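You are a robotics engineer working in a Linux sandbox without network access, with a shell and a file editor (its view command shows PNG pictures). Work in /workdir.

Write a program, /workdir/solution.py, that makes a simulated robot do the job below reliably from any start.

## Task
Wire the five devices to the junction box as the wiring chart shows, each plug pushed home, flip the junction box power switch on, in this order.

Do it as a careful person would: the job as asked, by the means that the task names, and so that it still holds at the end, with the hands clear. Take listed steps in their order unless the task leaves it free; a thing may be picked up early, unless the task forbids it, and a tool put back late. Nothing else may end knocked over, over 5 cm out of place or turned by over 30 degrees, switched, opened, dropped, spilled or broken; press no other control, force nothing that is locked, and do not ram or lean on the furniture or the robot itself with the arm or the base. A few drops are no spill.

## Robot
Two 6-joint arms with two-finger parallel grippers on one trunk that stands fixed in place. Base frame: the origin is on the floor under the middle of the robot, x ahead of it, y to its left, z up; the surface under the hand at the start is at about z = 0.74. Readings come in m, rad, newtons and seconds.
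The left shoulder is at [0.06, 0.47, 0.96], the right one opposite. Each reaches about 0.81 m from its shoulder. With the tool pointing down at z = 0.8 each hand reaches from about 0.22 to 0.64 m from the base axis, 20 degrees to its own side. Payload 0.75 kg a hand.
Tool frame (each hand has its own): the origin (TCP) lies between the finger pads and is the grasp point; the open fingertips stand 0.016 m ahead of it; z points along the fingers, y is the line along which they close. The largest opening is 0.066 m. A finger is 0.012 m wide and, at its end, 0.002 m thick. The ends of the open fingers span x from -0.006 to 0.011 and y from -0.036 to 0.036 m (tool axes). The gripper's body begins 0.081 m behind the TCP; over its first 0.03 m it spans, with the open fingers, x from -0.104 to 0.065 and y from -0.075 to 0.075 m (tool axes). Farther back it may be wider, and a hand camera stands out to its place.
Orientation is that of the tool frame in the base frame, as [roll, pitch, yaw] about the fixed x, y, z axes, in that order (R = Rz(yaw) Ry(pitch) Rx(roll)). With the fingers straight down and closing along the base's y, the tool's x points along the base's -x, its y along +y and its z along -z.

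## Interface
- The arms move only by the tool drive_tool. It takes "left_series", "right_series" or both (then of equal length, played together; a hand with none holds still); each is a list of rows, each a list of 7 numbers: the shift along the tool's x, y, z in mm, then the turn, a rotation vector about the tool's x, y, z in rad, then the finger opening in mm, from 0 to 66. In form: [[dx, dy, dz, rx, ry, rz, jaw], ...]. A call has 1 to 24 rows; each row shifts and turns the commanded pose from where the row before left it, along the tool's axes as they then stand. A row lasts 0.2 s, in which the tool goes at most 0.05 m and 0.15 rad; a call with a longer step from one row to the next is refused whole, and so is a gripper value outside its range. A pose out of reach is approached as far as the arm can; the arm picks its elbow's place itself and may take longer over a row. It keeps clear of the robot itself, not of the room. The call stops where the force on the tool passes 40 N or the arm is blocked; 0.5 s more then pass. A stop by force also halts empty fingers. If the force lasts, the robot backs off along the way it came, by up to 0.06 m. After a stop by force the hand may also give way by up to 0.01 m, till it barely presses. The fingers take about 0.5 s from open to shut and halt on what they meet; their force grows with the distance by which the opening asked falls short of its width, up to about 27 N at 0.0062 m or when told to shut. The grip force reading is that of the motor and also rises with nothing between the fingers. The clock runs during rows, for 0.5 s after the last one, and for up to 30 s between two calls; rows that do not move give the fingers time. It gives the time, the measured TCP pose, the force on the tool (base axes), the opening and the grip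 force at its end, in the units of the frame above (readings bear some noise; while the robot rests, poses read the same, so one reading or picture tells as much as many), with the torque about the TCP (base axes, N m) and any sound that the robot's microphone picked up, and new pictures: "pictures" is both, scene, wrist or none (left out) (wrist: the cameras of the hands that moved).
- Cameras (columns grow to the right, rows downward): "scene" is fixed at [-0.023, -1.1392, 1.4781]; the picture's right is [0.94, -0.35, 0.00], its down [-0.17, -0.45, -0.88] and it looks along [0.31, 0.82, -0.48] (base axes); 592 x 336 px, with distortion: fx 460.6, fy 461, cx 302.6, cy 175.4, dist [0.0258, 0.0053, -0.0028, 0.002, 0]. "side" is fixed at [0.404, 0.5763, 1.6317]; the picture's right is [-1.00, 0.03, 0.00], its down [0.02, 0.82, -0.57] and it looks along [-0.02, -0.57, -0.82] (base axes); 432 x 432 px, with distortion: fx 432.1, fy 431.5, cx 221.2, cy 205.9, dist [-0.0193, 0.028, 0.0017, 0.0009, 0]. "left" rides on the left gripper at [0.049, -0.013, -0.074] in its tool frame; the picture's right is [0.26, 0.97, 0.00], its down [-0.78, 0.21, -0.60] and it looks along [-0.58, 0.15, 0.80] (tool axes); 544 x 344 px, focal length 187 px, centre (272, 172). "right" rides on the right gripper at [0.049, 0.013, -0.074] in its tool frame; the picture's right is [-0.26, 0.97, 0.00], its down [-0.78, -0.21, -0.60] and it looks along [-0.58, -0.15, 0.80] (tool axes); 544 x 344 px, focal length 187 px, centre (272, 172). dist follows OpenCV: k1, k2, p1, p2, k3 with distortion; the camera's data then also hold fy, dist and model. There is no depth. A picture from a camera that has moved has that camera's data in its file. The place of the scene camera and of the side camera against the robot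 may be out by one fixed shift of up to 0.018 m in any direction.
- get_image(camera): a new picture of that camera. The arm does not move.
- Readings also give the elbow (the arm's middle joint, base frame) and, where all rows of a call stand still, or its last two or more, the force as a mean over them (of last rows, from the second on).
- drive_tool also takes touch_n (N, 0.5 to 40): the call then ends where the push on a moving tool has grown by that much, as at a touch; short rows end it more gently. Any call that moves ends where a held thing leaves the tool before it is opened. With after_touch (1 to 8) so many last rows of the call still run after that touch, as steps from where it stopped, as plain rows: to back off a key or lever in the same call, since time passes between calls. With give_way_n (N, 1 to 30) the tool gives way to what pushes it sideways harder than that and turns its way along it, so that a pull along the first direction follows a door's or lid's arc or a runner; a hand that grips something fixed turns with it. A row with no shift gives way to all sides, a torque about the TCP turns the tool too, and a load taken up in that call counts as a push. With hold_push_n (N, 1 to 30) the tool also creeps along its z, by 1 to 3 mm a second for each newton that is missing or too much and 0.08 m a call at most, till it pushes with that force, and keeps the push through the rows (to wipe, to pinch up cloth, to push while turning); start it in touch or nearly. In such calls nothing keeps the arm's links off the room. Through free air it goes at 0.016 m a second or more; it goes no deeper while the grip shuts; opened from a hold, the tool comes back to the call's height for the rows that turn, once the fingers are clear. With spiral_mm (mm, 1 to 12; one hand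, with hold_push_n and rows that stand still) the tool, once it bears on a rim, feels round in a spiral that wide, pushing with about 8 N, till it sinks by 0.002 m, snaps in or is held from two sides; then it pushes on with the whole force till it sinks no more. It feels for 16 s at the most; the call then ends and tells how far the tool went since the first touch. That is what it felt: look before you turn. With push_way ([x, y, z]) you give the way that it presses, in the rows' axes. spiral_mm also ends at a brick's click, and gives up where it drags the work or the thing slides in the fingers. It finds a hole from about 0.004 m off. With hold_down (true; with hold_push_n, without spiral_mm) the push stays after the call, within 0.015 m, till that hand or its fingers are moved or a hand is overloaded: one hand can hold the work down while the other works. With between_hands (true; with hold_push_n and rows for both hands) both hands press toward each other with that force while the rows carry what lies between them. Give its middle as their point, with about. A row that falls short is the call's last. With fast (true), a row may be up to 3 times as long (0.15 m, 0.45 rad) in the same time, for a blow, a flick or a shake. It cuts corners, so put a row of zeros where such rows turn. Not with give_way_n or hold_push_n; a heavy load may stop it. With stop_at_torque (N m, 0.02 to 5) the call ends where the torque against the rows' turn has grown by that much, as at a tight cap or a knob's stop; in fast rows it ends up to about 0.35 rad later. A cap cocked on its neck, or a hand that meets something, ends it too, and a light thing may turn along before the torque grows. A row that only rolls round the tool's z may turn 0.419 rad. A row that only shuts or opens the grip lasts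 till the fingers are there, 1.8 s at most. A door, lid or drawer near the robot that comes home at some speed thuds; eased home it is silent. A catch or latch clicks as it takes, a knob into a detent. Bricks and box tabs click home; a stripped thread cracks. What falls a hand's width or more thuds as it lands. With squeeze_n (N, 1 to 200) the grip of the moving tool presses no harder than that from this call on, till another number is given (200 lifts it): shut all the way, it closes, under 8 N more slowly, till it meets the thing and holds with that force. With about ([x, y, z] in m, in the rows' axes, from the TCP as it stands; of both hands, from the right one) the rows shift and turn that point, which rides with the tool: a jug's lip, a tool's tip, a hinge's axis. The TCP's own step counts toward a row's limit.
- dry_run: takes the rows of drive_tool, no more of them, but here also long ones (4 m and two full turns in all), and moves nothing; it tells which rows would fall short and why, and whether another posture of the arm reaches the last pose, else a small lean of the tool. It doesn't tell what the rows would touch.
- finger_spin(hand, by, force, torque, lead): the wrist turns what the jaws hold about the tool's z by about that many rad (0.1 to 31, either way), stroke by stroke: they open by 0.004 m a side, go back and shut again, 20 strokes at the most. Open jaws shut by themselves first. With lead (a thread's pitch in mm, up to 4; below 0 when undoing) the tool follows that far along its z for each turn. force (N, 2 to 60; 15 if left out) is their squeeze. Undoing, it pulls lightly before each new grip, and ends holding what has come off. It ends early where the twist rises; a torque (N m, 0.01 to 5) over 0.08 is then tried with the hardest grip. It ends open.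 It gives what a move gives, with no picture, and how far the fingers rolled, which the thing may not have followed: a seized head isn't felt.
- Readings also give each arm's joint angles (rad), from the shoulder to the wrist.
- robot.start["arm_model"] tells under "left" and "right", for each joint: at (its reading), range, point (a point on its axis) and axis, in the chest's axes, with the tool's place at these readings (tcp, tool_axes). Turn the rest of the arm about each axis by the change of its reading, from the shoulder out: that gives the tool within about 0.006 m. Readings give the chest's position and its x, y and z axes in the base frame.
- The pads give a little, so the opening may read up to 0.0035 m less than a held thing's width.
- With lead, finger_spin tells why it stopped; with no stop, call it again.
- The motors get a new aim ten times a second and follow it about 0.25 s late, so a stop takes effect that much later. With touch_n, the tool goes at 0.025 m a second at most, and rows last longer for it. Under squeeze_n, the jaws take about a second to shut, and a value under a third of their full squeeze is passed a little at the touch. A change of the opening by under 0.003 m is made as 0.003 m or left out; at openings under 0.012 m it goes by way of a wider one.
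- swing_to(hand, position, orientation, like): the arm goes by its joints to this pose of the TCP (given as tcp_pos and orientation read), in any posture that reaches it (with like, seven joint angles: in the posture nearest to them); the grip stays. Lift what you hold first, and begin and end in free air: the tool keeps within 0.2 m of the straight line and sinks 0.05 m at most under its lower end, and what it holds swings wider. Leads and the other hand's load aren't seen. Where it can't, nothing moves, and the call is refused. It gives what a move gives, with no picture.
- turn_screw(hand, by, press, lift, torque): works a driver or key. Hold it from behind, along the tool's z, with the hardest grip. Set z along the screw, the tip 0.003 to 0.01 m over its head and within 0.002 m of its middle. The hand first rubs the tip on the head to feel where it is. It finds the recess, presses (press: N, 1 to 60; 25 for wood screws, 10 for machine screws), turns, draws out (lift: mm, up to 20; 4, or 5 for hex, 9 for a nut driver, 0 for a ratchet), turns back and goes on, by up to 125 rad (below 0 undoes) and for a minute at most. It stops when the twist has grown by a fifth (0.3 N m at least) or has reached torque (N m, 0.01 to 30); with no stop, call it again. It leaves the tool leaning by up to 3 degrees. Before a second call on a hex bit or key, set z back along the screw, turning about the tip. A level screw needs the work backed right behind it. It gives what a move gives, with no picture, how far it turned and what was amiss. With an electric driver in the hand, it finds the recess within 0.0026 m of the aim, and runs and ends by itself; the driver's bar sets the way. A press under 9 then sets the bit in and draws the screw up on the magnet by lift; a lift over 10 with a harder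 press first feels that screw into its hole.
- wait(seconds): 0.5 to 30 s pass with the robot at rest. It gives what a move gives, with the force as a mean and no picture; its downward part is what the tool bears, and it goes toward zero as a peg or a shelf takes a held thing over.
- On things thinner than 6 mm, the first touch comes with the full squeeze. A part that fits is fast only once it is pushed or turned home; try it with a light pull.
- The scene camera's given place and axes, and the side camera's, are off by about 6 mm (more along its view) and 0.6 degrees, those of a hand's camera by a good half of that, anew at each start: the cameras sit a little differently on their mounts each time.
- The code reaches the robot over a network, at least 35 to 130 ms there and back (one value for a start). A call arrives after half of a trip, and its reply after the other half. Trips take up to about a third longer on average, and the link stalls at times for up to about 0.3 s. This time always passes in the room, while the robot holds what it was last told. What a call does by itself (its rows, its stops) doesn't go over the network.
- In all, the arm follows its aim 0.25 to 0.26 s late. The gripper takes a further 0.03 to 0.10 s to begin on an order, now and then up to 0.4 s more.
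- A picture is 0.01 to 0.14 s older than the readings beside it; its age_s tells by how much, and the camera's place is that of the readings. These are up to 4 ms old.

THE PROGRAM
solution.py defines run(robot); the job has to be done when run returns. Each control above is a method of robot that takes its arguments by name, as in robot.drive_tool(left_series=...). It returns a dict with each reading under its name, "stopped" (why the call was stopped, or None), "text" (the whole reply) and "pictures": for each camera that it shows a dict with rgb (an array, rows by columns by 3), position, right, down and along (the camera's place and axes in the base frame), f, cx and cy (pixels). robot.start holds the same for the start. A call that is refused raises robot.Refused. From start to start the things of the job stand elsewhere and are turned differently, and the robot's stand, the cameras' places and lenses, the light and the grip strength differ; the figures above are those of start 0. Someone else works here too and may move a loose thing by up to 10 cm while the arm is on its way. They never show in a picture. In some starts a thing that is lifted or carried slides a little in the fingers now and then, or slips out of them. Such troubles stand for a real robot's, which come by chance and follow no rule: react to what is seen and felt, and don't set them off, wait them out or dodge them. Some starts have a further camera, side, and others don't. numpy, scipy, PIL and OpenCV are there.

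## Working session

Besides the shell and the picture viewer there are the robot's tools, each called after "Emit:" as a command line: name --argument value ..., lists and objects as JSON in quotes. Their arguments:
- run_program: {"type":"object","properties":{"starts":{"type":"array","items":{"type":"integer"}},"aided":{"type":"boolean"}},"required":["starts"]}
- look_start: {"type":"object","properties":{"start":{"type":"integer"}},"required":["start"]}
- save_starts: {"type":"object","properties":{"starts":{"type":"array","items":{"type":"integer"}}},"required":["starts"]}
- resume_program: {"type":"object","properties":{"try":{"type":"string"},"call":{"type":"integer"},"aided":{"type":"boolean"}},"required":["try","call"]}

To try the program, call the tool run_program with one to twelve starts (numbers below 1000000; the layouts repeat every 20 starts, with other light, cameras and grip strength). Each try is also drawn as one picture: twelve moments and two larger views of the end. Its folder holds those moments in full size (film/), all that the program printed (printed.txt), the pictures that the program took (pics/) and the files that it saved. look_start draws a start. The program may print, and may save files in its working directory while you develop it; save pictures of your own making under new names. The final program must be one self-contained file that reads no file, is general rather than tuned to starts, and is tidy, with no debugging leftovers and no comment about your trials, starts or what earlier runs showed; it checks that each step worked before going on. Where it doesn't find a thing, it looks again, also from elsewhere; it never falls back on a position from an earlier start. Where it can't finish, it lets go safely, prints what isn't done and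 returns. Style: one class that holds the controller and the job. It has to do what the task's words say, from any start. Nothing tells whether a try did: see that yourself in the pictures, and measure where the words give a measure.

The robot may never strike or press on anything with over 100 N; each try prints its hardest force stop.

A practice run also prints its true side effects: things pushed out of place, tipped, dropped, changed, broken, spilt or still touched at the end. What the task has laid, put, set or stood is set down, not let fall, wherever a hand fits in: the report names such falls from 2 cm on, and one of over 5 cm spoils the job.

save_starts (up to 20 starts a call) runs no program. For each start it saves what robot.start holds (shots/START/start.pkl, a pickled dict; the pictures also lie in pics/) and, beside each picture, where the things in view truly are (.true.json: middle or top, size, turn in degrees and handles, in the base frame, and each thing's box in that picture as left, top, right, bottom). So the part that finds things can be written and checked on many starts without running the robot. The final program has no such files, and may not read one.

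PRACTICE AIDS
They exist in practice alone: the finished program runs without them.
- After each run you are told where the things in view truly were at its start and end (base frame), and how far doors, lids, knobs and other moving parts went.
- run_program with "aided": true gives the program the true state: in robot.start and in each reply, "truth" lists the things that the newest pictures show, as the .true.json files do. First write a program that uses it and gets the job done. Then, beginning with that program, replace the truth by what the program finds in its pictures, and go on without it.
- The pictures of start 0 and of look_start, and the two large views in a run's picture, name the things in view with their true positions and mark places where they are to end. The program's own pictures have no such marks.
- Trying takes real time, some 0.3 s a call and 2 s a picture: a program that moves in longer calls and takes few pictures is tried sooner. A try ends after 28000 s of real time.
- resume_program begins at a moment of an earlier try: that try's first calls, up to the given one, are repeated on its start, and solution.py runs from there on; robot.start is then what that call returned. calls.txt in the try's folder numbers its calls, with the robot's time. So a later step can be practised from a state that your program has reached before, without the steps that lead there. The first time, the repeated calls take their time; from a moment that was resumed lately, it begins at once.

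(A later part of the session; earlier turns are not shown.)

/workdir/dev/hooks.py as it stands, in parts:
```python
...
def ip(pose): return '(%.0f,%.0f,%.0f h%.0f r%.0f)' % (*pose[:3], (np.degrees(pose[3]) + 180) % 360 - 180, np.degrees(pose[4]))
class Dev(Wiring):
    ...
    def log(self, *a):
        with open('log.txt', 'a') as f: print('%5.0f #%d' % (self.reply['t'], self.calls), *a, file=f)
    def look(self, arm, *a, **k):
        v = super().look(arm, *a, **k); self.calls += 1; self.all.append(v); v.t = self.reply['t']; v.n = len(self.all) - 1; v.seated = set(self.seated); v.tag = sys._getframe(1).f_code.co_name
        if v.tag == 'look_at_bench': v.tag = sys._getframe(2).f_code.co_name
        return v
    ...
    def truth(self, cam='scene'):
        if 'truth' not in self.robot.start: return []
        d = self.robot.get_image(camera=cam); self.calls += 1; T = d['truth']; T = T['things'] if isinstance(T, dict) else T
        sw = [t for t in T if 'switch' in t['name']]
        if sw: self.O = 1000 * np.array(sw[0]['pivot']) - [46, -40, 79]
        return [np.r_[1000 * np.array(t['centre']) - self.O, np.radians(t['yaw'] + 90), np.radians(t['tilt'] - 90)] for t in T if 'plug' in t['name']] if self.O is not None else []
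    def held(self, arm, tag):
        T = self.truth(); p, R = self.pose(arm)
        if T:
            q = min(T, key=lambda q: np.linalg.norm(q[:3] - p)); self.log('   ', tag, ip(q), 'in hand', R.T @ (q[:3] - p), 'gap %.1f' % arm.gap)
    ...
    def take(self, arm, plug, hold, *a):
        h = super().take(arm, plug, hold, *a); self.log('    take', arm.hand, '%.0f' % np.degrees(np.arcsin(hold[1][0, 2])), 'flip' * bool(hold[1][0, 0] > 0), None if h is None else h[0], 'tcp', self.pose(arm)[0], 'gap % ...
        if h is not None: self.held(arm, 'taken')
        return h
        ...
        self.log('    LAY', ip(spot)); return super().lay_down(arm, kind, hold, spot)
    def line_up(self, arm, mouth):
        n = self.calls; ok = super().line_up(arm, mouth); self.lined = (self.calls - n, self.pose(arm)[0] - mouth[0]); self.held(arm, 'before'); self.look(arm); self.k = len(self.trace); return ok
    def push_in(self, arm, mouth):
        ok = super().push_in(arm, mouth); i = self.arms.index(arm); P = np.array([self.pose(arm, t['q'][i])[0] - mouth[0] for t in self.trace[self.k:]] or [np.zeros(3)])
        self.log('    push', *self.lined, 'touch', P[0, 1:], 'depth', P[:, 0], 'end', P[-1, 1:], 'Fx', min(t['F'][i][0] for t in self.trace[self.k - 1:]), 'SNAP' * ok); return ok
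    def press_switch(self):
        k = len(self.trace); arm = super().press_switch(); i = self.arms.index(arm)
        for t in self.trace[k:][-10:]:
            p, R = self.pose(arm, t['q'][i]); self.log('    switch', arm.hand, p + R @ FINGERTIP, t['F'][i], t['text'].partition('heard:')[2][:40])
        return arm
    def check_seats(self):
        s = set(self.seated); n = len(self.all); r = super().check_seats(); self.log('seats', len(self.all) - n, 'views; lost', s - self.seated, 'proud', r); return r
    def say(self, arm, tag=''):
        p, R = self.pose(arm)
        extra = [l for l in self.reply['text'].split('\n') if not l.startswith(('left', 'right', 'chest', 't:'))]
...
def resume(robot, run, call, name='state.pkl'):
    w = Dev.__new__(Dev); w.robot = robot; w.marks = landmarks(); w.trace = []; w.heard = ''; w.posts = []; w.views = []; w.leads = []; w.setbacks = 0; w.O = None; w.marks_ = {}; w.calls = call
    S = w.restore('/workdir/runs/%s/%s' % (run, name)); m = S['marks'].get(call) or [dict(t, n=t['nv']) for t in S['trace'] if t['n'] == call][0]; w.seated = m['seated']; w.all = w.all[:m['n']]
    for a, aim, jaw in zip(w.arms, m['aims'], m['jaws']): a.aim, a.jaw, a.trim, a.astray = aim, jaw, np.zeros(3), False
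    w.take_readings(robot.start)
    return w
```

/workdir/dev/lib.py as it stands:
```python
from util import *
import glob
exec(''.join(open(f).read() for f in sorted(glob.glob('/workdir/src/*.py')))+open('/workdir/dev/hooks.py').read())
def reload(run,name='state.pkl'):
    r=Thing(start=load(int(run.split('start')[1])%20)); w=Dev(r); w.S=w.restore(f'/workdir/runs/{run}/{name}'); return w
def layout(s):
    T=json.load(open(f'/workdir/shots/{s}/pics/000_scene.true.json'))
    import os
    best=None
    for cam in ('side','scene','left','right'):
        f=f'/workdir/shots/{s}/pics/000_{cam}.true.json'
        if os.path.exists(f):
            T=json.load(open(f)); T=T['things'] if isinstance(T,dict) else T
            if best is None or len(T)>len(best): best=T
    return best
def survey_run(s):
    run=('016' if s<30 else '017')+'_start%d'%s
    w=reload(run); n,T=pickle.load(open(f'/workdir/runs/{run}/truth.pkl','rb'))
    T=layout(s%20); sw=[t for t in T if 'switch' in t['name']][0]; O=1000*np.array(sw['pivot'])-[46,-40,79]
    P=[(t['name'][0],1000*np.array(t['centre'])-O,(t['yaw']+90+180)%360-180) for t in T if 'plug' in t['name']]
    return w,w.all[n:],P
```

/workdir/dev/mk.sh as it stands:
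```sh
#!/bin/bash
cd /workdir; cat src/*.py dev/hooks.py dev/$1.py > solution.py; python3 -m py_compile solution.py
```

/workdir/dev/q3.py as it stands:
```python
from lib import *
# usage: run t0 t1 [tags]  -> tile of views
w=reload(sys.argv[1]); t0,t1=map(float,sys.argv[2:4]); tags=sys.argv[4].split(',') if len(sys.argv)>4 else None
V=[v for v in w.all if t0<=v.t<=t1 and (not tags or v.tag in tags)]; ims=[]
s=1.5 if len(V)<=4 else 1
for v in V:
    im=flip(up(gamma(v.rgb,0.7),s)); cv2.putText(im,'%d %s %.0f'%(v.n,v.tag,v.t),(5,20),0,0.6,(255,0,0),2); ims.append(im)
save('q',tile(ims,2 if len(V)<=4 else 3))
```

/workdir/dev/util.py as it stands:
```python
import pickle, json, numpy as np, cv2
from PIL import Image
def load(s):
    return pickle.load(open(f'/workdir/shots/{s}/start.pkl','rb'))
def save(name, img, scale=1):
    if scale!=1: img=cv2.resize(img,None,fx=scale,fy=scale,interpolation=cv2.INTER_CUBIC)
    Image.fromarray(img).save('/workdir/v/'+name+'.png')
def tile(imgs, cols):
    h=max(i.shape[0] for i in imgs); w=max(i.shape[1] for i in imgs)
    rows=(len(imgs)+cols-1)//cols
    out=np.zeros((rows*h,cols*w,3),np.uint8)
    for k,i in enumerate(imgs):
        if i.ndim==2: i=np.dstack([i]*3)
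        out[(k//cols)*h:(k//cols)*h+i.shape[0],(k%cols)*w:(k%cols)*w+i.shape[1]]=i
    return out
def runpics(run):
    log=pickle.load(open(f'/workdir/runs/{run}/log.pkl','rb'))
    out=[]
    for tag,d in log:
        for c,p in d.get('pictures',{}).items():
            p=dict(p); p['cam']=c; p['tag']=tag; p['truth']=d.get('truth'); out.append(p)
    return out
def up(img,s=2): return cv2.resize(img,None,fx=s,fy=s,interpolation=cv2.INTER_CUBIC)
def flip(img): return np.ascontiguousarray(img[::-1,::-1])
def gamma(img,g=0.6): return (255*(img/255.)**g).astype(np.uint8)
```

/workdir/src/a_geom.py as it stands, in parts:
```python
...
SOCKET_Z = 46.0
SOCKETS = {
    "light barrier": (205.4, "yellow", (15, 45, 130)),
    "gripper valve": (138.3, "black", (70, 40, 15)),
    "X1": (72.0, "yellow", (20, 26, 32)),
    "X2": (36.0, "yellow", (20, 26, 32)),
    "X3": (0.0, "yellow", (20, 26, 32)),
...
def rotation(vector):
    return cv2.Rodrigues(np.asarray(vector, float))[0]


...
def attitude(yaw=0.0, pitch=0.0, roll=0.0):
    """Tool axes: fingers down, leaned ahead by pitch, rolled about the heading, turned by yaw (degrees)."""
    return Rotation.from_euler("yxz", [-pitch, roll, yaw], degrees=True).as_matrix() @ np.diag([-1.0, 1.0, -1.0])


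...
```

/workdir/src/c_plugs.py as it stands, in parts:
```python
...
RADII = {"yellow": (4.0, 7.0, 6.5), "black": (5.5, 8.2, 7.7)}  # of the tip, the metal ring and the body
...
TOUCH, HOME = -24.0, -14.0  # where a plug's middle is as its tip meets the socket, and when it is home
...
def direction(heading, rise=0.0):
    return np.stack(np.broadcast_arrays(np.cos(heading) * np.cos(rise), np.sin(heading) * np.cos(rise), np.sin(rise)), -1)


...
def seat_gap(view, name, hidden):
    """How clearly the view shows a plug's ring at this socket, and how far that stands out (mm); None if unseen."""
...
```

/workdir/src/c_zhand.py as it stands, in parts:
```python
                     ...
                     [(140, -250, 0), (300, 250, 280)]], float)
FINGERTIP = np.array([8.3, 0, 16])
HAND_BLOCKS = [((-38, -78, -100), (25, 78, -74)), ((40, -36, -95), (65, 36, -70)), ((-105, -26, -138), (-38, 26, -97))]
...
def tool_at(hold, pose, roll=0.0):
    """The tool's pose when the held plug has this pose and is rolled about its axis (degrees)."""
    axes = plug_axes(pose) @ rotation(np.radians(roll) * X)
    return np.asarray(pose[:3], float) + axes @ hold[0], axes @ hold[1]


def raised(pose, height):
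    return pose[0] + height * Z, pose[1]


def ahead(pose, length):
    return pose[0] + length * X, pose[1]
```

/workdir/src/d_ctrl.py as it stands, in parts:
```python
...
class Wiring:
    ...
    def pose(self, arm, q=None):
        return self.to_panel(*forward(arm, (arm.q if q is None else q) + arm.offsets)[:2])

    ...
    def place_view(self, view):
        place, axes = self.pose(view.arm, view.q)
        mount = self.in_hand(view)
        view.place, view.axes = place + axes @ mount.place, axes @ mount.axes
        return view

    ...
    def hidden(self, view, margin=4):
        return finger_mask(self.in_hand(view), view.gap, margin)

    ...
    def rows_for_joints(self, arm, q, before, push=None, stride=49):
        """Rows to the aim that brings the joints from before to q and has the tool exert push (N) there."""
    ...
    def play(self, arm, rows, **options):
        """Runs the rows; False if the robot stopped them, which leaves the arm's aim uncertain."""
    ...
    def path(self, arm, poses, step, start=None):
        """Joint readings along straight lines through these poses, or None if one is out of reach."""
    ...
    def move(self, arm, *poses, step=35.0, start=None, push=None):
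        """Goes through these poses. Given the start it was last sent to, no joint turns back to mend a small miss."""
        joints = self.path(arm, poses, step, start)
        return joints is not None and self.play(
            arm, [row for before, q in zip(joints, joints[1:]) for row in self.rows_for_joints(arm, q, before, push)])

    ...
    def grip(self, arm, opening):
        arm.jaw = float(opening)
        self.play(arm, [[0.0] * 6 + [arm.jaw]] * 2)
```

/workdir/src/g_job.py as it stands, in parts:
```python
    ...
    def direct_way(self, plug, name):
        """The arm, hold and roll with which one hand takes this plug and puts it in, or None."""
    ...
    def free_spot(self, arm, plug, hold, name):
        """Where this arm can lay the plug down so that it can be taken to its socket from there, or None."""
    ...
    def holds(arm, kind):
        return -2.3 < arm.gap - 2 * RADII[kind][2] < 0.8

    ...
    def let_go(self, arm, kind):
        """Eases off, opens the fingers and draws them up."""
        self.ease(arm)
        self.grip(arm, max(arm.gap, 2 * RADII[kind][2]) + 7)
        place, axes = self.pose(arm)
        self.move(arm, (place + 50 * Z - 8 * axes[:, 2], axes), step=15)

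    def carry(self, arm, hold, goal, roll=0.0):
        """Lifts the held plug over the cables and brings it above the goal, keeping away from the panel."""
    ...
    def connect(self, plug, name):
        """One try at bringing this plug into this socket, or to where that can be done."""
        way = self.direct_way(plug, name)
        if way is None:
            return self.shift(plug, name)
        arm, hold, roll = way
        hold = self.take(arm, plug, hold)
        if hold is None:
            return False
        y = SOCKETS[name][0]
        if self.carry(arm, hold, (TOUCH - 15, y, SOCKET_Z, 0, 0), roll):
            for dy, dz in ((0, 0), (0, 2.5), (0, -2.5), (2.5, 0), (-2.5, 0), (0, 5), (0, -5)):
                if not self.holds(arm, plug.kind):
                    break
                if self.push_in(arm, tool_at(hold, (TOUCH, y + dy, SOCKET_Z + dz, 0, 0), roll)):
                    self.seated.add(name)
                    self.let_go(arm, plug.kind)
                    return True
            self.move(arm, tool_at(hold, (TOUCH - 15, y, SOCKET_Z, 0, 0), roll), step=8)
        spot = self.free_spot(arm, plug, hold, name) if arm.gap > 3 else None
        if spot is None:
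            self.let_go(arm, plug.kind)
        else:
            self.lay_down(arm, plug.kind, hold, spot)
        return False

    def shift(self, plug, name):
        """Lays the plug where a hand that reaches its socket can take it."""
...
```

```bash
cd /workdir && python3 - <<'E'
def sub(f,a,b):
    s=open(f).read(); assert s.count(a)==1,(f,a,s.count(a)); open(f,'w').write(s.replace(a,b))
f='src/g_job.py'
s=open(f).read()
i=s.index('    def push_in('); j=s.index('        spot = self.free_spot(arm, plug, hold, name) if arm.gap')
s=s[:i]+'''    def shove(self, arm, axes, force, height=None):
        """A short push toward the panel that also takes the tool to this height; True once the plug has snapped home."""
        here = self.pose(arm)[0]
        rise = 0.0 if height is None else np.clip(height - here[2], -2.5, 2.5)
        joints = self.path(arm, [(here + (2.5, 0, rise), axes)], 50.0, (here, axes))
        if joints:
            out, back = (self.rows_for_joints(arm, joints[-1], joints[0], push, 147) for push in (force * X + 2 * rise * Z, None))
            self.play(arm, out + [[0.0] * 6 + [arm.jaw]] * DWELL + back, fast=True)
        return "snap" in self.heard

    def enter(self, arm, mouth):
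        """Feels the tip into the socket from this pose; gives the x at which it first touched, or None if it met the rim."""
        if not self.line_up(arm, mouth):
            return None
        lag = mouth[0][0] - 4 - self.pose(arm)[0][0]
        for before, depth in zip((-4, 0, 2, 4, 6, 8), (0, 2, 4, 6, 8, 10)):
            self.move(arm, ahead(mouth, depth), step=2.5, start=ahead(mouth, before))
            touch = self.pose(arm)[0][0]
            if mouth[0][0] + depth - touch > lag + 1.2:
                break
        snapped = any(self.shove(arm, mouth[1], force) for force in (4, 8, 13))
        return touch if snapped or self.pose(arm)[0][0] > touch + 1.3 else None

    def work_home(self, arm, axes, level, forces, limit):
        """Shoves the entered plug while rocking it about this height, since it only goes when it is level."""
        tries = [(force, 0) for force in forces] + [(forces[-1], rise) for rise in (-1.3, -2.6, -4, -2, 0, 1.3, 2.6, 4, 2, 0)]
        for force, rise in tries:
            if "snap" in self.heard or self.pose(arm)[0][0] > limit:
                break
            self.shove(arm, axes, force, level + rise)
        return "snap" in self.heard

    def push_from_behind(self, arm, name, axes):
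        """Takes the plug that sticks in this socket by its boot, where it can't slip, and shoves it home."""
        y, kind, _ = SOCKETS[name]
        behind = np.array([TOUCH - 13, y, SOCKET_Z - 3]) - axes @ FINGER_FRONT, axes
        self.grip(arm, 2 * RADII[kind][2] + 4)
        self.move(arm, ahead(behind, -3), step=5)
        self.move(arm, behind, step=3, start=ahead(behind, -3))
        self.grip(arm, 0)
        place = self.pose(arm)[0]
        return 4 < arm.gap < 11 and any(self.work_home(arm, axes, place[2], forces, place[0] + 12) for forces in ((22, 30), (38,)))

    def push_in(self, arm, kind, hold, name, roll):
        """Finds the socket with the held plug's tip and pushes the plug home."""
        mouth, axes = tool_at(hold, (TOUCH, SOCKETS[name][0], SOCKET_Z, 0, 0), roll)
        self.heard = ""
        for offset in ((0, 0), (0, 2.5), (0, -2.5), (2.5, 0), (-2.5, 0), (0, 5), (0, -5)):
            if not self.holds(arm, kind):
                return False
            touch = self.enter(arm, (mouth + (0, *offset), axes))
            if touch is not None:
                return self.work_home(arm, axes, mouth[2], (18, 22, 26), touch + 9) or self.push_from_behind(arm, name, axes)
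        return False

    def connect(self, plug, name):
        """One try at bringing this plug into this socket, or to where that can be done."""
        way = self.direct_way(plug, name)
        if way is None:
            return self.shift(plug, name)
        arm, hold, roll = way
        hold = self.take(arm, plug, hold)
        if hold is None:
            return False
        y = SOCKETS[name][0]
        if self.carry(arm, hold, (TOUCH - 15, y, SOCKET_Z, 0, 0), roll):
            if self.push_in(arm, plug.kind, hold, name, roll):
                self.seated.add(name)
                self.let_go(arm, plug.kind)
                return True
            self.move(arm, ahead(self.pose(arm), -18), step=6)
'''+s[j:]
open(f,'w').write(s)
sub('src/c_zhand.py','FINGERTIP = np.array([8.3, 0, 16])','FINGERTIP, FINGER_FRONT = np.array([(8.3, 0, 16), (-2.3, 0, 16)])  # the corners of the fingers\' ends\nDWELL = 1')
f='dev/hooks.py'
s=open(f).read(); i=s.index('    def line_up'); j=s.index('    def press_switch')
s=s[:i]+'''    def line_up(self, arm, mouth):
        n = self.calls; ok = super().line_up(arm, mouth); self.lined = (self.calls - n, self.pose(arm)[0] - mouth[0]); self.mouth = mouth[0]; self.held(arm, 'before'); self.look(arm); self.shoves = []; return ok
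    def shove(self, arm, axes, force, height=None):
        ok = super().shove(arm, axes, force, height); d = self.pose(arm)[0] - self.mouth; self.shoves.append('%d:%.1f' % (force, d[0]) + ('/%.0f' % d[2] if abs(d[2]) > 0.9 else '')); return ok
    def enter(self, arm, mouth):
        t = super().enter(arm, mouth)
        if t is None: self.log('    MISS', *self.lined, *self.shoves, self.pose(arm)[0] - mouth[0])
        else: self.shoves.insert(0, 'n%d t%.1f' % (self.lined[0], t - mouth[0][0]))
        return t
    def work_home(self, arm, *a):
        ok = super().work_home(arm, *a); self.log('    push', *self.shoves, 'SNAP' * ok); self.shoves = []
        if not ok: self.held(arm, 'STUCK')
        return ok
'''+s[j:]
open(f,'w').write(s)
E
cat > dev/e18.py <<'E'
def run(robot):
    global DWELL
    w = resume(robot, '020_start21', 159); arm = w.arms[0]; name = 'gripper valve'; y = SOCKETS[name][0]
    w.look = lambda a: None
    try:
        hold = np.array([-6.1, 0, 10.8]), attitude(0, 20)
        w.carry(arm, hold, (TOUCH - 15, y, SOCKET_Z, 0, 0))
        for rise, DWELL, behind in ((0, 1, 0), (0, 2, 0), (-6, 1, 0), (6, 1, 0), (-5, 1, 1)):
            d = direction(0, np.radians(rise)); c = np.array([0, y, SOCKET_Z]) - 24 * d
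            mouth = tool_at(hold, (*c, 0, np.radians(rise))); w.heard = ''
            t = w.enter(arm, mouth)
            if behind: w.push_from_behind(arm, name, mouth[1]); break
            if t is not None: w.work_home(arm, mouth[1], mouth[0][2], (15, 18, 21, 24), t + 9)
            n = 6
            while w.pose(arm)[0][0] - mouth[0][0] > 2 and n < 30:
                n += 3; here = (w.pose(arm)[0], mouth[1]); w.move(arm, ahead(here, -1.5), step=3, start=here, push=-n * X)
            w.move(arm, ahead(mouth, -15), step=8)
        w.let_go(arm, 'black'); w.log([ip(q) for q in w.truth() if abs(q[1] - y) < 20])
    except Exception: w.log(traceback.format_exc())
E
dev/mk.sh e18
```

```text
(no output)
```

Emit:
resume_program --try "020_start21" --call 159 --aided true

```text
start 21: the program ran to its end; ended at 311 s after 103 calls; force stops 0; side effects: none; picture: runs/024_start21/film.png
truly, at the start (base frame, m): yellow lead middle [0.331, 0.373, 0.743]; yellow plug middle [0.38, 0.475, 0.747], turned -57.0 degrees; yellow plug middle [0.444, 0.378, 0.747], turned -57.0 degrees; black lead middle [0.306, -0.134, 0.743]; black plug middle [0.391, -0.059, 0.748], turned -80.0 degrees; black plug middle [0.412, -0.173, 0.748], turned -80.0 degrees; yellow lead middle [0.237, -0.226, 0.744]; yellow plug middle [0.319, -0.147, 0.747], turned -76.0 degrees; yellow plug middle [0.344, -0.261, 0.747], turned -77.0 degrees; black lead middle [0.252, 0.249, 0.743]; black plug middle [0.361, 0.277, 0.748], turned -106.0 degrees; black plug middle [0.329, 0.166, 0.748], turned -106.0 degrees; yellow lead middle [0.304, 0.041, 0.743]; yellow plug middle [0.388, 0.116, 0.747], turned -79.0 degrees; yellow plug middle [0.41, 0.002, 0.747], turned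 -79.0 degrees; junction box power switch middle [0.516, 0.01, 0.819], turned to -7.0 degrees (shut -7.0, open 7.0)
truly, at the end (base frame, m): yellow lead middle [0.331, 0.373, 0.743]; yellow plug middle [0.38, 0.475, 0.747], turned -57.0 degrees; yellow plug middle [0.444, 0.378, 0.747], turned -57.0 degrees; black lead middle [0.306, -0.134, 0.743]; black plug middle [0.391, -0.059, 0.748], turned -80.0 degrees; black plug middle [0.412, -0.173, 0.748], turned -80.0 degrees; yellow lead middle [0.237, -0.226, 0.744]; yellow plug middle [0.319, -0.147, 0.747], turned -76.0 degrees; yellow plug middle [0.344, -0.261, 0.747], turned -77.0 degrees; black lead middle [0.372, 0.085, 0.774]; black plug middle [0.456, 0.189, 0.787], turned -93.0 degrees; black plug middle [0.456, -0.022, 0.786], turned -90.0 degrees; yellow lead middle [0.371, 0.017, 0.771]; yellow plug middle [0.456, 0.122, 0.786], turned -90.0 degrees; yellow plug middle [0.456, -0.088, 0.786], turned -91.0 degrees; junction box power switch middle [0.516, 0.01, 0.819], turned to -7.0 degrees (shut -7.0, open 7.0)
truly, parts that move: junction box power switch turns from -7 (shut) to 7 (open) degrees: -7 at the start, -7 to -7 on the way, -7 at the end
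```

```bash
cd /workdir && cut -c1-200 $(ls -d runs/* | tail -1)/log.txt
```

```text
  205 #163     before (-29,137,46 h0 r0) in hand [-1.9 -0.4 12.4] gap 15.0
  215 #172     push n2 t2.6 4:3.8/1 8:4.9/1 13:5.8 15:8.2 18:10.4 SNAP
  217 #175    !! run   pop
  225 #183     before (-28,138,46 h1 r-1) in hand [-1.5 -0.2 11.9] gap 15.0
  232 #189     push n6 t1.0 4:3.0 8:4.9 13:6.5 15:9.9 SNAP
  235 #192    !! run   pop
  238 #196     before (-28,138,48 h1 r-6) in hand [-1.8 -0.6 12. ] gap 15.0
  253 #208     push n2 t2.1 4:3.2 8:4.1 13:4.4 15:4.5 18:4.7 21:5.0 24:5.1 24:5.6 24:9.8/-2 SNAP
  256 #212    !! run   pop
  261 #216     before (-28,139,44 h0 r9) in hand [-2.   0.1 12.1] gap 15.0
  284 #236     push n2 t2.2 4:3.4 8:4.1 13:4.6 15:4.6 18:5.4 21:5.7 24:5.7 24:6.2 24:6.3 24:6.4/-1 24:6.3/-1 24:6.3/-1 24:6.2/-1 24:6.3 24:6.7 24:6.8 24:7.4 
  284 #237     STUCK (-18,138,44 h0 r6) in hand [-0.9  0.1 11.2] gap 14.7
  290 #243     before (-30,138,48 h1 r-6) in hand [-0.6 -0.5 11.9] gap 14.7
  307 #258     push n2 t3.8 4:5.0 8:5.0 13:5.4 22:-12.0 30:-11.0 30:-8.9/-1 30:-7.7/-3 SNAP
  311 #262 ['(-14,139,47 h-3 r-2)']
```

```bash
cd /workdir && python3 - <<'E'
def sub(f,a,b):
    s=open(f).read(); assert s.count(a)==1,(f,a,s.count(a)); open(f,'w').write(s.replace(a,b))
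f='src/g_job.py'
s=open(f).read()
i=s.index('    def shove('); j=s.index('    def enter(')
s=s[:i]+'''    def shove(self, arm, axes, force, lift=0.0):
        """A short push toward the panel and, by lift, upward (N); True once the plug has snapped home."""
        here = self.pose(arm)[0]
        joints = self.path(arm, [(here + (2.5, 0, np.sign(lift)), axes)], 50.0, (here, axes))
        if joints:
            out, back = (self.rows_for_joints(arm, joints[-1], joints[0], push, 147) for push in (force * X + lift * Z, None))
            self.play(arm, out + [[0.0] * 6 + [arm.jaw]] + back, fast=True)
        return "snap" in self.heard

'''+s[j:]
i=s.index('    def work_home('); j=s.index('    def push_from_behind(')
s=s[:i]+'''    def work_home(self, arm, axes, level, forces, limit):
        """Shoves the entered plug ever harder, then rocks it up and down about this height, as it only goes in level."""
        def over():
            return "snap" in self.heard or self.pose(arm)[0][0] > limit

        for force in forces:
            if not over():
                self.shove(arm, axes, force)
        first = 1 if self.pose(arm)[0][2] < level - 1 else -1
        for way, goal in ((first, level + 3 * first), (-first, level - 3 * first), (first, level - 0.5 * first)):
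            lift = 3.0
            for _ in range(9):
                height = self.pose(arm)[0][2]
                if over() or way * (height - goal) > 0:
                    break
                self.shove(arm, axes, forces[-1], way * lift)
                lift = min(lift + 2.5 * (way * (self.pose(arm)[0][2] - height) < 0.7), 15)
        return "snap" in self.heard

'''+s[j:]
open(f,'w').write(s)
sub('src/c_zhand.py','\nDWELL = 1','')
f='dev/hooks.py'
sub(f,"force, height=None):\n        ok = super().shove(arm, axes, force, height); d = self.pose(arm)[0] - self.mouth; self.shoves.append('%d:%.1f' % (force, d[0])","force, lift=0):\n        ok = super().shove(arm, axes, force, lift); d = self.pose(arm)[0] - self.mouth; self.shoves.append('%d%s:%.1f' % (force, '%+d' % lift if lift else '', d[0])")
E
sed -i 's/((0, 1, 0), (0, 2, 0), (-6, 1, 0), (6, 1, 0), (-5, 1, 1))/((6, 1, 0), (-6, 1, 0), (5, 1, 1))/; s/(15, 18, 21, 24)/(18, 22)/' dev/e18.py; dev/mk.sh e18
```

```text
(no output)
```

Emit:
resume_program --try "020_start21" --call 159 --aided true

```text
start 21: the program ran to its end; ended at 290 s after 80 calls; force stops 0; side effects: none; picture: runs/025_start21/film.png
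truly, at the start (base frame, m): yellow lead middle [0.331, 0.373, 0.743]; yellow plug middle [0.38, 0.475, 0.747], turned -57.0 degrees; yellow plug middle [0.444, 0.378, 0.747], turned -57.0 degrees; black lead middle [0.306, -0.134, 0.743]; black plug middle [0.391, -0.059, 0.748], turned -80.0 degrees; black plug middle [0.412, -0.173, 0.748], turned -80.0 degrees; yellow lead middle [0.237, -0.226, 0.744]; yellow plug middle [0.319, -0.147, 0.747], turned -76.0 degrees; yellow plug middle [0.344, -0.261, 0.747], turned -77.0 degrees; black lead middle [0.252, 0.249, 0.743]; black plug middle [0.361, 0.277, 0.748], turned -106.0 degrees; black plug middle [0.329, 0.166, 0.748], turned -106.0 degrees; yellow lead middle [0.304, 0.041, 0.743]; yellow plug middle [0.388, 0.116, 0.747], turned -79.0 degrees; yellow plug middle [0.41, 0.002, 0.747], turned -79.0 degrees; junction box power switch middle [0.516, 0.01, 0.819], turned to -7.0 degrees (shut -7.0, open 7.0)
truly, at the end (base frame, m): yellow lead middle [0.331, 0.373, 0.743]; yellow plug middle [0.38, 0.475, 0.747], turned -57.0 degrees; yellow plug middle [0.444, 0.378, 0.747], turned -57.0 degrees; black lead middle [0.306, -0.134, 0.743]; black plug middle [0.391, -0.059, 0.748], turned -80.0 degrees; black plug middle [0.412, -0.173, 0.748], turned -80.0 degrees; yellow lead middle [0.237, -0.226, 0.744]; yellow plug middle [0.319, -0.147, 0.747], turned -76.0 degrees; yellow plug middle [0.344, -0.261, 0.747], turned -77.0 degrees; black lead middle [0.371, 0.083, 0.772]; black plug middle [0.456, 0.188, 0.786], turned -90.0 degrees; black plug middle [0.456, -0.022, 0.786], turned -90.0 degrees; yellow lead middle [0.372, 0.017, 0.77]; yellow plug middle [0.456, 0.122, 0.786], turned -90.0 degrees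; yellow plug middle [0.456, -0.088, 0.786], turned -91.0 degrees; junction box power switch middle [0.516, 0.01, 0.819], turned to -7.0 degrees (shut -7.0, open 7.0)
truly, parts that move: junction box power switch turns from -7 (shut) to 7 (open) degrees: -7 at the start, -7 to -7 on the way, -7 at the end
```

```bash
cd /workdir && cut -c1-300 $(ls -d runs/* | tail -1)/log.txt
```

```text
  210 #167     before (-28,138,43 h-1 r6) in hand [-2.1  0.1 12.5] gap 15.0
  235 #188     push n6 t2.2 4:3.3 8:3.8 13:4.1 18:4.6 22:4.6 22-3:5.2 22-5:5.4/-1 22-8:5.5/-2 22-10:6.5/-3 22+3:6.2/-3 22+5:6.2/-3 22+8:6.2/-3 22+10:6.3/-3 22+13:6.3/-3 22+15:6.5/-2 22+15:6.5/-2 22+15:6.6/-2 22+15:6.7/-2 
  235 #189     STUCK (-19,137,43 h0 r9) in hand [-1.1 -0.3 10. ] gap 15.0
  242 #196     before (-29,138,50 h1 r-2) in hand [-1.2 -0.6 10.1] gap 14.7
  264 #215     push n2 t2.2 4:4.4/-1 8:5.4/-1 13:5.7/-1 18:6.2/-2 22:6.4/-2 22+3:6.5/-2 22+5:6.6/-2 22+8:6.6/-2 22+10:6.7/-2 22+13:6.7/-2 22+15:6.7/-2 22+15:6.8/-2 22+15:6.6/-1 22+15:6.7/-1 22-3:7.4/-2 22-5:11.0/-3 SNAP
  268 #219    !! run   pop
  273 #223     before (-30,139,45 h0 r9) in hand [-0.3 -0.1 10.1] gap 14.7
  286 #235     push n2 t4.0 4:5.0/-1 8:5.5 13:6.3/-1 22:-9.0/4 SNAP
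  290 #239 ['(-14,138,46 h0 r1)']
```

```bash
cd /workdir && python3 - <<'E'
def sub(f,a,b):
    s=open(f).read(); assert s.count(a)==1,(f,a,s.count(a)); open(f,'w').write(s.replace(a,b))
f='src/g_job.py'
s=open(f).read()
i=s.index('    def shove('); j=s.index('    def enter(')
s=s[:i]+'''    def shove(self, arm, axes, force):
        """A short push toward the panel (N); True once the plug has snapped home."""
        here = self.pose(arm)[0], axes
        joints = self.path(arm, [ahead(here, 2.5)], 50.0, here)
        if joints:
            out, back = (self.rows_for_joints(arm, joints[-1], joints[0], push, 147) for push in (force * X, None))
            self.play(arm, out + [[0.0] * 6 + [arm.jaw]] + back, fast=True)
        return "snap" in self.heard

    def rock(self, arm, axes, height):
        """Takes the hand to this height while the plug's tip stays in the socket."""
        way = np.sign(height - self.pose(arm)[0][2])
        for lift in (1, 3.5, 6, 9):
            here = self.pose(arm)[0], axes
            if way * (height - here[0][2]) > 0.5:
                self.move(arm, raised(here, height - here[0][2]), start=here, push=3 * X + way * lift * Z)

'''+s[j:]
i=s.index('    def work_home('); j=s.index('    def push_from_behind(')
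s=s[:i]+'''    def work_home(self, arm, axes, level, forces, limit):
        """Shoves the entered plug ever harder, then from a little below and above, as it only goes in when it is level."""
        tries = [(force, 0) for force in forces] + [(forces[-1], rise) for rise in (-1.7, -3.4, 1.7, 3.4)]
        for force, rise in tries:
            if "snap" in self.heard or self.pose(arm)[0][0] > limit:
                break
            if abs(level + rise - self.pose(arm)[0][2]) > 1:
                self.rock(arm, axes, level + rise)
            self.shove(arm, axes, force)
        if "snap" not in self.heard:
            self.rock(arm, axes, level)
        return "snap" in self.heard

'''+s[j:]
open(f,'w').write(s)
f='dev/hooks.py'
sub(f,"force, lift=0):\n        ok = super().shove(arm, axes, force, lift); d = self.pose(arm)[0] - self.mouth; self.shoves.append('%d%s:%.1f' % (force, '%+d' % lift if lift else '', d[0])","force):\n        ok = super().shove(arm, axes, force); d = self.pose(arm)[0] - self.mouth; self.shoves.append('%d:%.1f' % (force, d[0])")
sub(f,"    def enter(self","    def rock(self, arm, axes, height):\n        n = self.calls; super().rock(arm, axes, height); self.shoves.append('r%d(%.1f)' % (self.calls - n, self.pose(arm)[0][2] - self.mouth[2]))\n    def enter(self")
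E
dev/mk.sh e18
```

```text
(no output)
```

Emit:
resume_program --try "020_start21" --call 159 --aided true

```text
start 21: the program ran to its end; ended at 278 s after 76 calls; force stops 0; side effects: none; picture: runs/026_start21/film.png
truly, at the start (base frame, m): yellow lead middle [0.331, 0.373, 0.743]; yellow plug middle [0.38, 0.475, 0.747], turned -57.0 degrees; yellow plug middle [0.444, 0.378, 0.747], turned -57.0 degrees; black lead middle [0.306, -0.134, 0.743]; black plug middle [0.391, -0.059, 0.748], turned -80.0 degrees; black plug middle [0.412, -0.173, 0.748], turned -80.0 degrees; yellow lead middle [0.237, -0.226, 0.744]; yellow plug middle [0.319, -0.147, 0.747], turned -76.0 degrees; yellow plug middle [0.344, -0.261, 0.747], turned -77.0 degrees; black lead middle [0.252, 0.249, 0.743]; black plug middle [0.361, 0.277, 0.748], turned -106.0 degrees; black plug middle [0.329, 0.166, 0.748], turned -106.0 degrees; yellow lead middle [0.304, 0.041, 0.743]; yellow plug middle [0.388, 0.116, 0.747], turned -79.0 degrees; yellow plug middle [0.41, 0.002, 0.747], turned -79.0 degrees; junction box power switch middle [0.516, 0.01, 0.819], turned to -7.0 degrees (shut -7.0, open 7.0)
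truly, at the end (base frame, m): yellow lead middle [0.331, 0.373, 0.743]; yellow plug middle [0.38, 0.475, 0.747], turned -57.0 degrees; yellow plug middle [0.444, 0.378, 0.747], turned -57.0 degrees; black lead middle [0.306, -0.134, 0.743]; black plug middle [0.391, -0.059, 0.748], turned -80.0 degrees; black plug middle [0.412, -0.173, 0.748], turned -80.0 degrees; yellow lead middle [0.237, -0.226, 0.744]; yellow plug middle [0.319, -0.147, 0.747], turned -76.0 degrees; yellow plug middle [0.344, -0.261, 0.747], turned -77.0 degrees; black lead middle [0.371, 0.083, 0.772]; black plug middle [0.456, 0.188, 0.786], turned -90.0 degrees; black plug middle [0.456, -0.022, 0.786], turned -90.0 degrees; yellow lead middle [0.372, 0.017, 0.77]; yellow plug middle [0.456, 0.122, 0.786], turned -90.0 degrees; yellow plug middle [0.456, -0.088, 0.786], turned -91.0 degrees; junction box power switch middle [0.516, 0.01, 0.819], turned to -7.0 degrees (shut -7.0, open 7.0)
truly, parts that move: junction box power switch turns from -7 (shut) to 7 (open) degrees: -7 at the start, -7 to -7 on the way, -7 at the end
```

```bash
cd /workdir && cut -c1-300 $(ls -d runs/* | tail -1)/log.txt
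```

```text
  208 #165     before (-27,139,44 h-1 r6) in hand [-1.9  0.1 12.2] gap 15.0
  235 #193     push n4 t0.9 4:2.8 8:4.0 13:4.4 18:4.7 22:5.4 r4(-1.1) 22:5.2/-1 r4(-2.0) 22:5.7/-2 r4(-1.3) 22:5.5/-1 r4(-0.5) 22:5.8 r1(-0.4) 
  235 #194     STUCK (-19,138,44 h0 r6) in hand [-1.7  0.3 11. ] gap 15.0
  241 #200     before (-29,138,49 h1 r-5) in hand [-1.1 -0.7 11.6] gap 14.7
  255 #213     push n2 t1.7 4:3.0 8:3.9 13:4.6 18:5.2 22:5.5 r2(-1.9) 22:6.3/-2 r1(-2.9) 22:10.2/-3 SNAP
  257 #216    !! run   pop
  262 #220     before (-29,139,45 h0 r9) in hand [-1.5 -0.1 10.9] gap 15.0
  274 #231     push n2 t2.0 4:2.2 8:4.3/-1 13:4.9 22:-8.4/6 SNAP
  278 #235 ['(-14,138,46 h0 r0)']
```

```bash
cd /workdir && python3 - <<'E'
def sub(f,a,b):
    s=open(f).read(); assert s.count(a)==1,(f,a,s.count(a)); open(f,'w').write(s.replace(a,b))
f='src/g_job.py'
s=open(f).read()
i=s.index('    def rock('); j=s.index('    def enter(')
s=s[:i]+s[j:]
i=s.index('    def work_home('); j=s.index('    def connect(')
s=s[:i]+'''    def rock(self, arm, axes, rise):
        """Tilts the hand, whose axes these are, about the tip of the entered plug (degrees); gives its new axes."""
        place, turn, tip = self.pose(arm)[0], rotation(-np.radians(rise) * Y), np.array([3, 0, SOCKET_Z])
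        self.move(arm, (tip + turn @ (place - tip), turn @ axes), step=10, start=(place, axes), push=3 * X)
        return turn @ axes

    def work_home(self, arm, axes, forces, limit, way):
        """Shoves the entered plug ever harder, then tilted this way and the other, since it only goes in when it is level."""
        tilt = 0
        for force, rise in [(force, 0) for force in forces] + [(forces[-1], way * rise) for rise in (4, 8, -4, -8)]:
            if "snap" in self.heard or self.pose(arm)[0][0] > limit:
                break
            if rise != tilt:
                axes, tilt = self.rock(arm, axes, rise - tilt), rise
            self.shove(arm, axes, force)
        if tilt and "snap" not in self.heard:
            self.rock(arm, axes, -tilt)
        return "snap" in self.heard

    def push_from_behind(self, arm, name, axes):
        """Takes the plug that sticks in this socket by its boot, where it can't slip, and shoves it home."""
        y, kind, _ = SOCKETS[name]
        behind = np.array([TOUCH - 13, y, SOCKET_Z - 3]) - axes @ FINGER_FRONT, axes
        self.grip(arm, 2 * RADII[kind][2] + 4)
        self.move(arm, ahead(behind, -3), step=5)
        self.move(arm, behind, step=3, start=ahead(behind, -3))
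        self.grip(arm, 0)
        limit = self.pose(arm)[0][0] + 12
        return 4 < arm.gap < 11 and any(self.work_home(arm, axes, forces, limit, 1) for forces in ((22, 27, 32), (38,)))

    def push_in(self, arm, kind, hold, name, roll):
        """Finds the socket with the held plug's tip and pushes the plug home."""
        mouth, axes = tool_at(hold, (TOUCH, SOCKETS[name][0], SOCKET_Z, 0, 0), roll)
        self.heard = ""
        for aside, up in ((0, 0), (0, 2.5), (0, -2.5), (2.5, 0), (-2.5, 0), (0, 5), (0, -5)):
            if not self.holds(arm, kind):
                return False
            touch = self.enter(arm, (mouth + (0, aside, up), axes))
            if touch is not None:
                return self.work_home(arm, axes, (18, 22, 26), touch + 9, np.sign(up + 0.1)) or self.push_from_behind(arm, name, axes)
        return False

'''+s[j:]
open(f,'w').write(s)
f='dev/hooks.py'
sub(f,"axes, height):\n        n = self.calls; super().rock(arm, axes, height); self.shoves.append('r%d(%.1f)' % (self.calls - n, self.pose(arm)[0][2] - self.mouth[2]))","axes, rise):\n        self.shoves.append('r%+d' % rise); return super().rock(arm, axes, rise)")
sub('dev/e18.py',"mouth[0][2], (18, 22), t + 9)","(18, 22), t + 9, 1)")
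E
dev/mk.sh e18
```

```text
(no output)
```

Emit:
resume_program --try "020_start21" --call 159 --aided true

```text
start 21: the program ran to its end; ended at 271 s after 63 calls; force stops 0; side effects: none; picture: runs/027_start21/film.png
truly, at the start (base frame, m): yellow lead middle [0.331, 0.373, 0.743]; yellow plug middle [0.38, 0.475, 0.747], turned -57.0 degrees; yellow plug middle [0.444, 0.378, 0.747], turned -57.0 degrees; black lead middle [0.306, -0.134, 0.743]; black plug middle [0.391, -0.059, 0.748], turned -80.0 degrees; black plug middle [0.412, -0.173, 0.748], turned -80.0 degrees; yellow lead middle [0.237, -0.226, 0.744]; yellow plug middle [0.319, -0.147, 0.747], turned -76.0 degrees; yellow plug middle [0.344, -0.261, 0.747], turned -77.0 degrees; black lead middle [0.252, 0.249, 0.743]; black plug middle [0.361, 0.277, 0.748], turned -106.0 degrees; black plug middle [0.329, 0.166, 0.748], turned -106.0 degrees; yellow lead middle [0.304, 0.041, 0.743]; yellow plug middle [0.388, 0.116, 0.747], turned -79.0 degrees; yellow plug middle [0.41, 0.002, 0.747], turned -79.0 degrees; junction box power switch middle [0.516, 0.01, 0.819], turned to -7.0 degrees (shut -7.0, open 7.0)
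truly, at the end (base frame, m): yellow lead middle [0.331, 0.373, 0.743]; yellow plug middle [0.38, 0.475, 0.747], turned -57.0 degrees; yellow plug middle [0.444, 0.378, 0.747], turned -57.0 degrees; black lead middle [0.306, -0.134, 0.743]; black plug middle [0.391, -0.059, 0.748], turned -80.0 degrees; black plug middle [0.412, -0.173, 0.748], turned -80.0 degrees; yellow lead middle [0.237, -0.226, 0.744]; yellow plug middle [0.319, -0.147, 0.747], turned -76.0 degrees; yellow plug middle [0.344, -0.261, 0.747], turned -77.0 degrees; black lead middle [0.371, 0.083, 0.772]; black plug middle [0.456, 0.188, 0.786], turned -90.0 degrees; black plug middle [0.456, -0.022, 0.786], turned -90.0 degrees; yellow lead middle [0.371, 0.017, 0.77]; yellow plug middle [0.456, 0.122, 0.786], turned -90.0 degrees; yellow plug middle [0.456, -0.088, 0.786], turned -91.0 degrees; junction box power switch middle [0.516, 0.01, 0.819], turned to -7.0 degrees (shut -7.0, open 7.0)
truly, parts that move: junction box power switch turns from -7 (shut) to 7 (open) degrees: -7 at the start, -7 to -7 on the way, -7 at the end
```

```bash
cd /workdir && cut -c1-300 $(ls -d runs/* | tail -1)/log.txt
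```

```text
  208 #165     before (-27,139,44 h-1 r6) in hand [-1.9  0.1 12.2] gap 15.0
  224 #178     push n4 t0.9 4:2.8 8:3.8 13:4.1 18:4.7 22:6.0 r+4 22:4.8/-2 r+4 22:4.1/-3 r-12 22:10.8/3 SNAP
  228 #182    !! run   pop
  232 #186     before (-28,139,48 h1 r-7) in hand [-1.7 -0.  12.5] gap 15.0
  246 #198     push n2 t2.2 4:3.4 8:3.8 13:4.0 18:4.4 22:4.5 r+4 22:5.6/-1 r+4 22:8.8/-3 SNAP
  250 #203    !! run   pop
  255 #207     before (-28,138,44 h0 r7) in hand [-2.  -0.6 12.1] gap 15.0
  268 #218     push n2 t2.2 4:3.5 8:4.3 13:4.7 22:-8.0/5 SNAP
  271 #222 ['(-14,138,46 h0 r1)']
```

```bash
cd /workdir/dev && cat > q5.py <<'E'
from lib import *
for run in sys.argv[1:]:
    w=reload(run)
    for v in w.all:
        if v.tag=='check_seats':
            w.place_view(v); h=w.hidden(v); r={n[:5]:seat_gap(v,n,h) for n in SOCKETS}
            print(v.n,v.arm.hand[0],' '.join('%s %.2f/%.1f'%(n,*x) for n,x in r.items() if x))
E
python3 q5.py 020_start21; python3 q3.py 020_start21 562 590
```

```text
108 l light 1.92/-1.0 gripp 0.85/0.0 X1 1.83/0.5 X2 1.96/1.0 X3 1.80/1.5
109 l gripp 1.07/-0.5 X1 1.73/0.0 X2 1.73/0.0 X3 1.75/0.5 X4 0.97/0.5 X5 0.99/-0.5
110 l X1 1.70/0.0 X2 1.75/0.0 X3 1.73/0.5 X4 0.90/1.0 X5 0.97/1.0 cylin 1.76/0.5
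111 l cylin 1.64/2.0 press 1.77/2.0 signa 1.21/2.0
```

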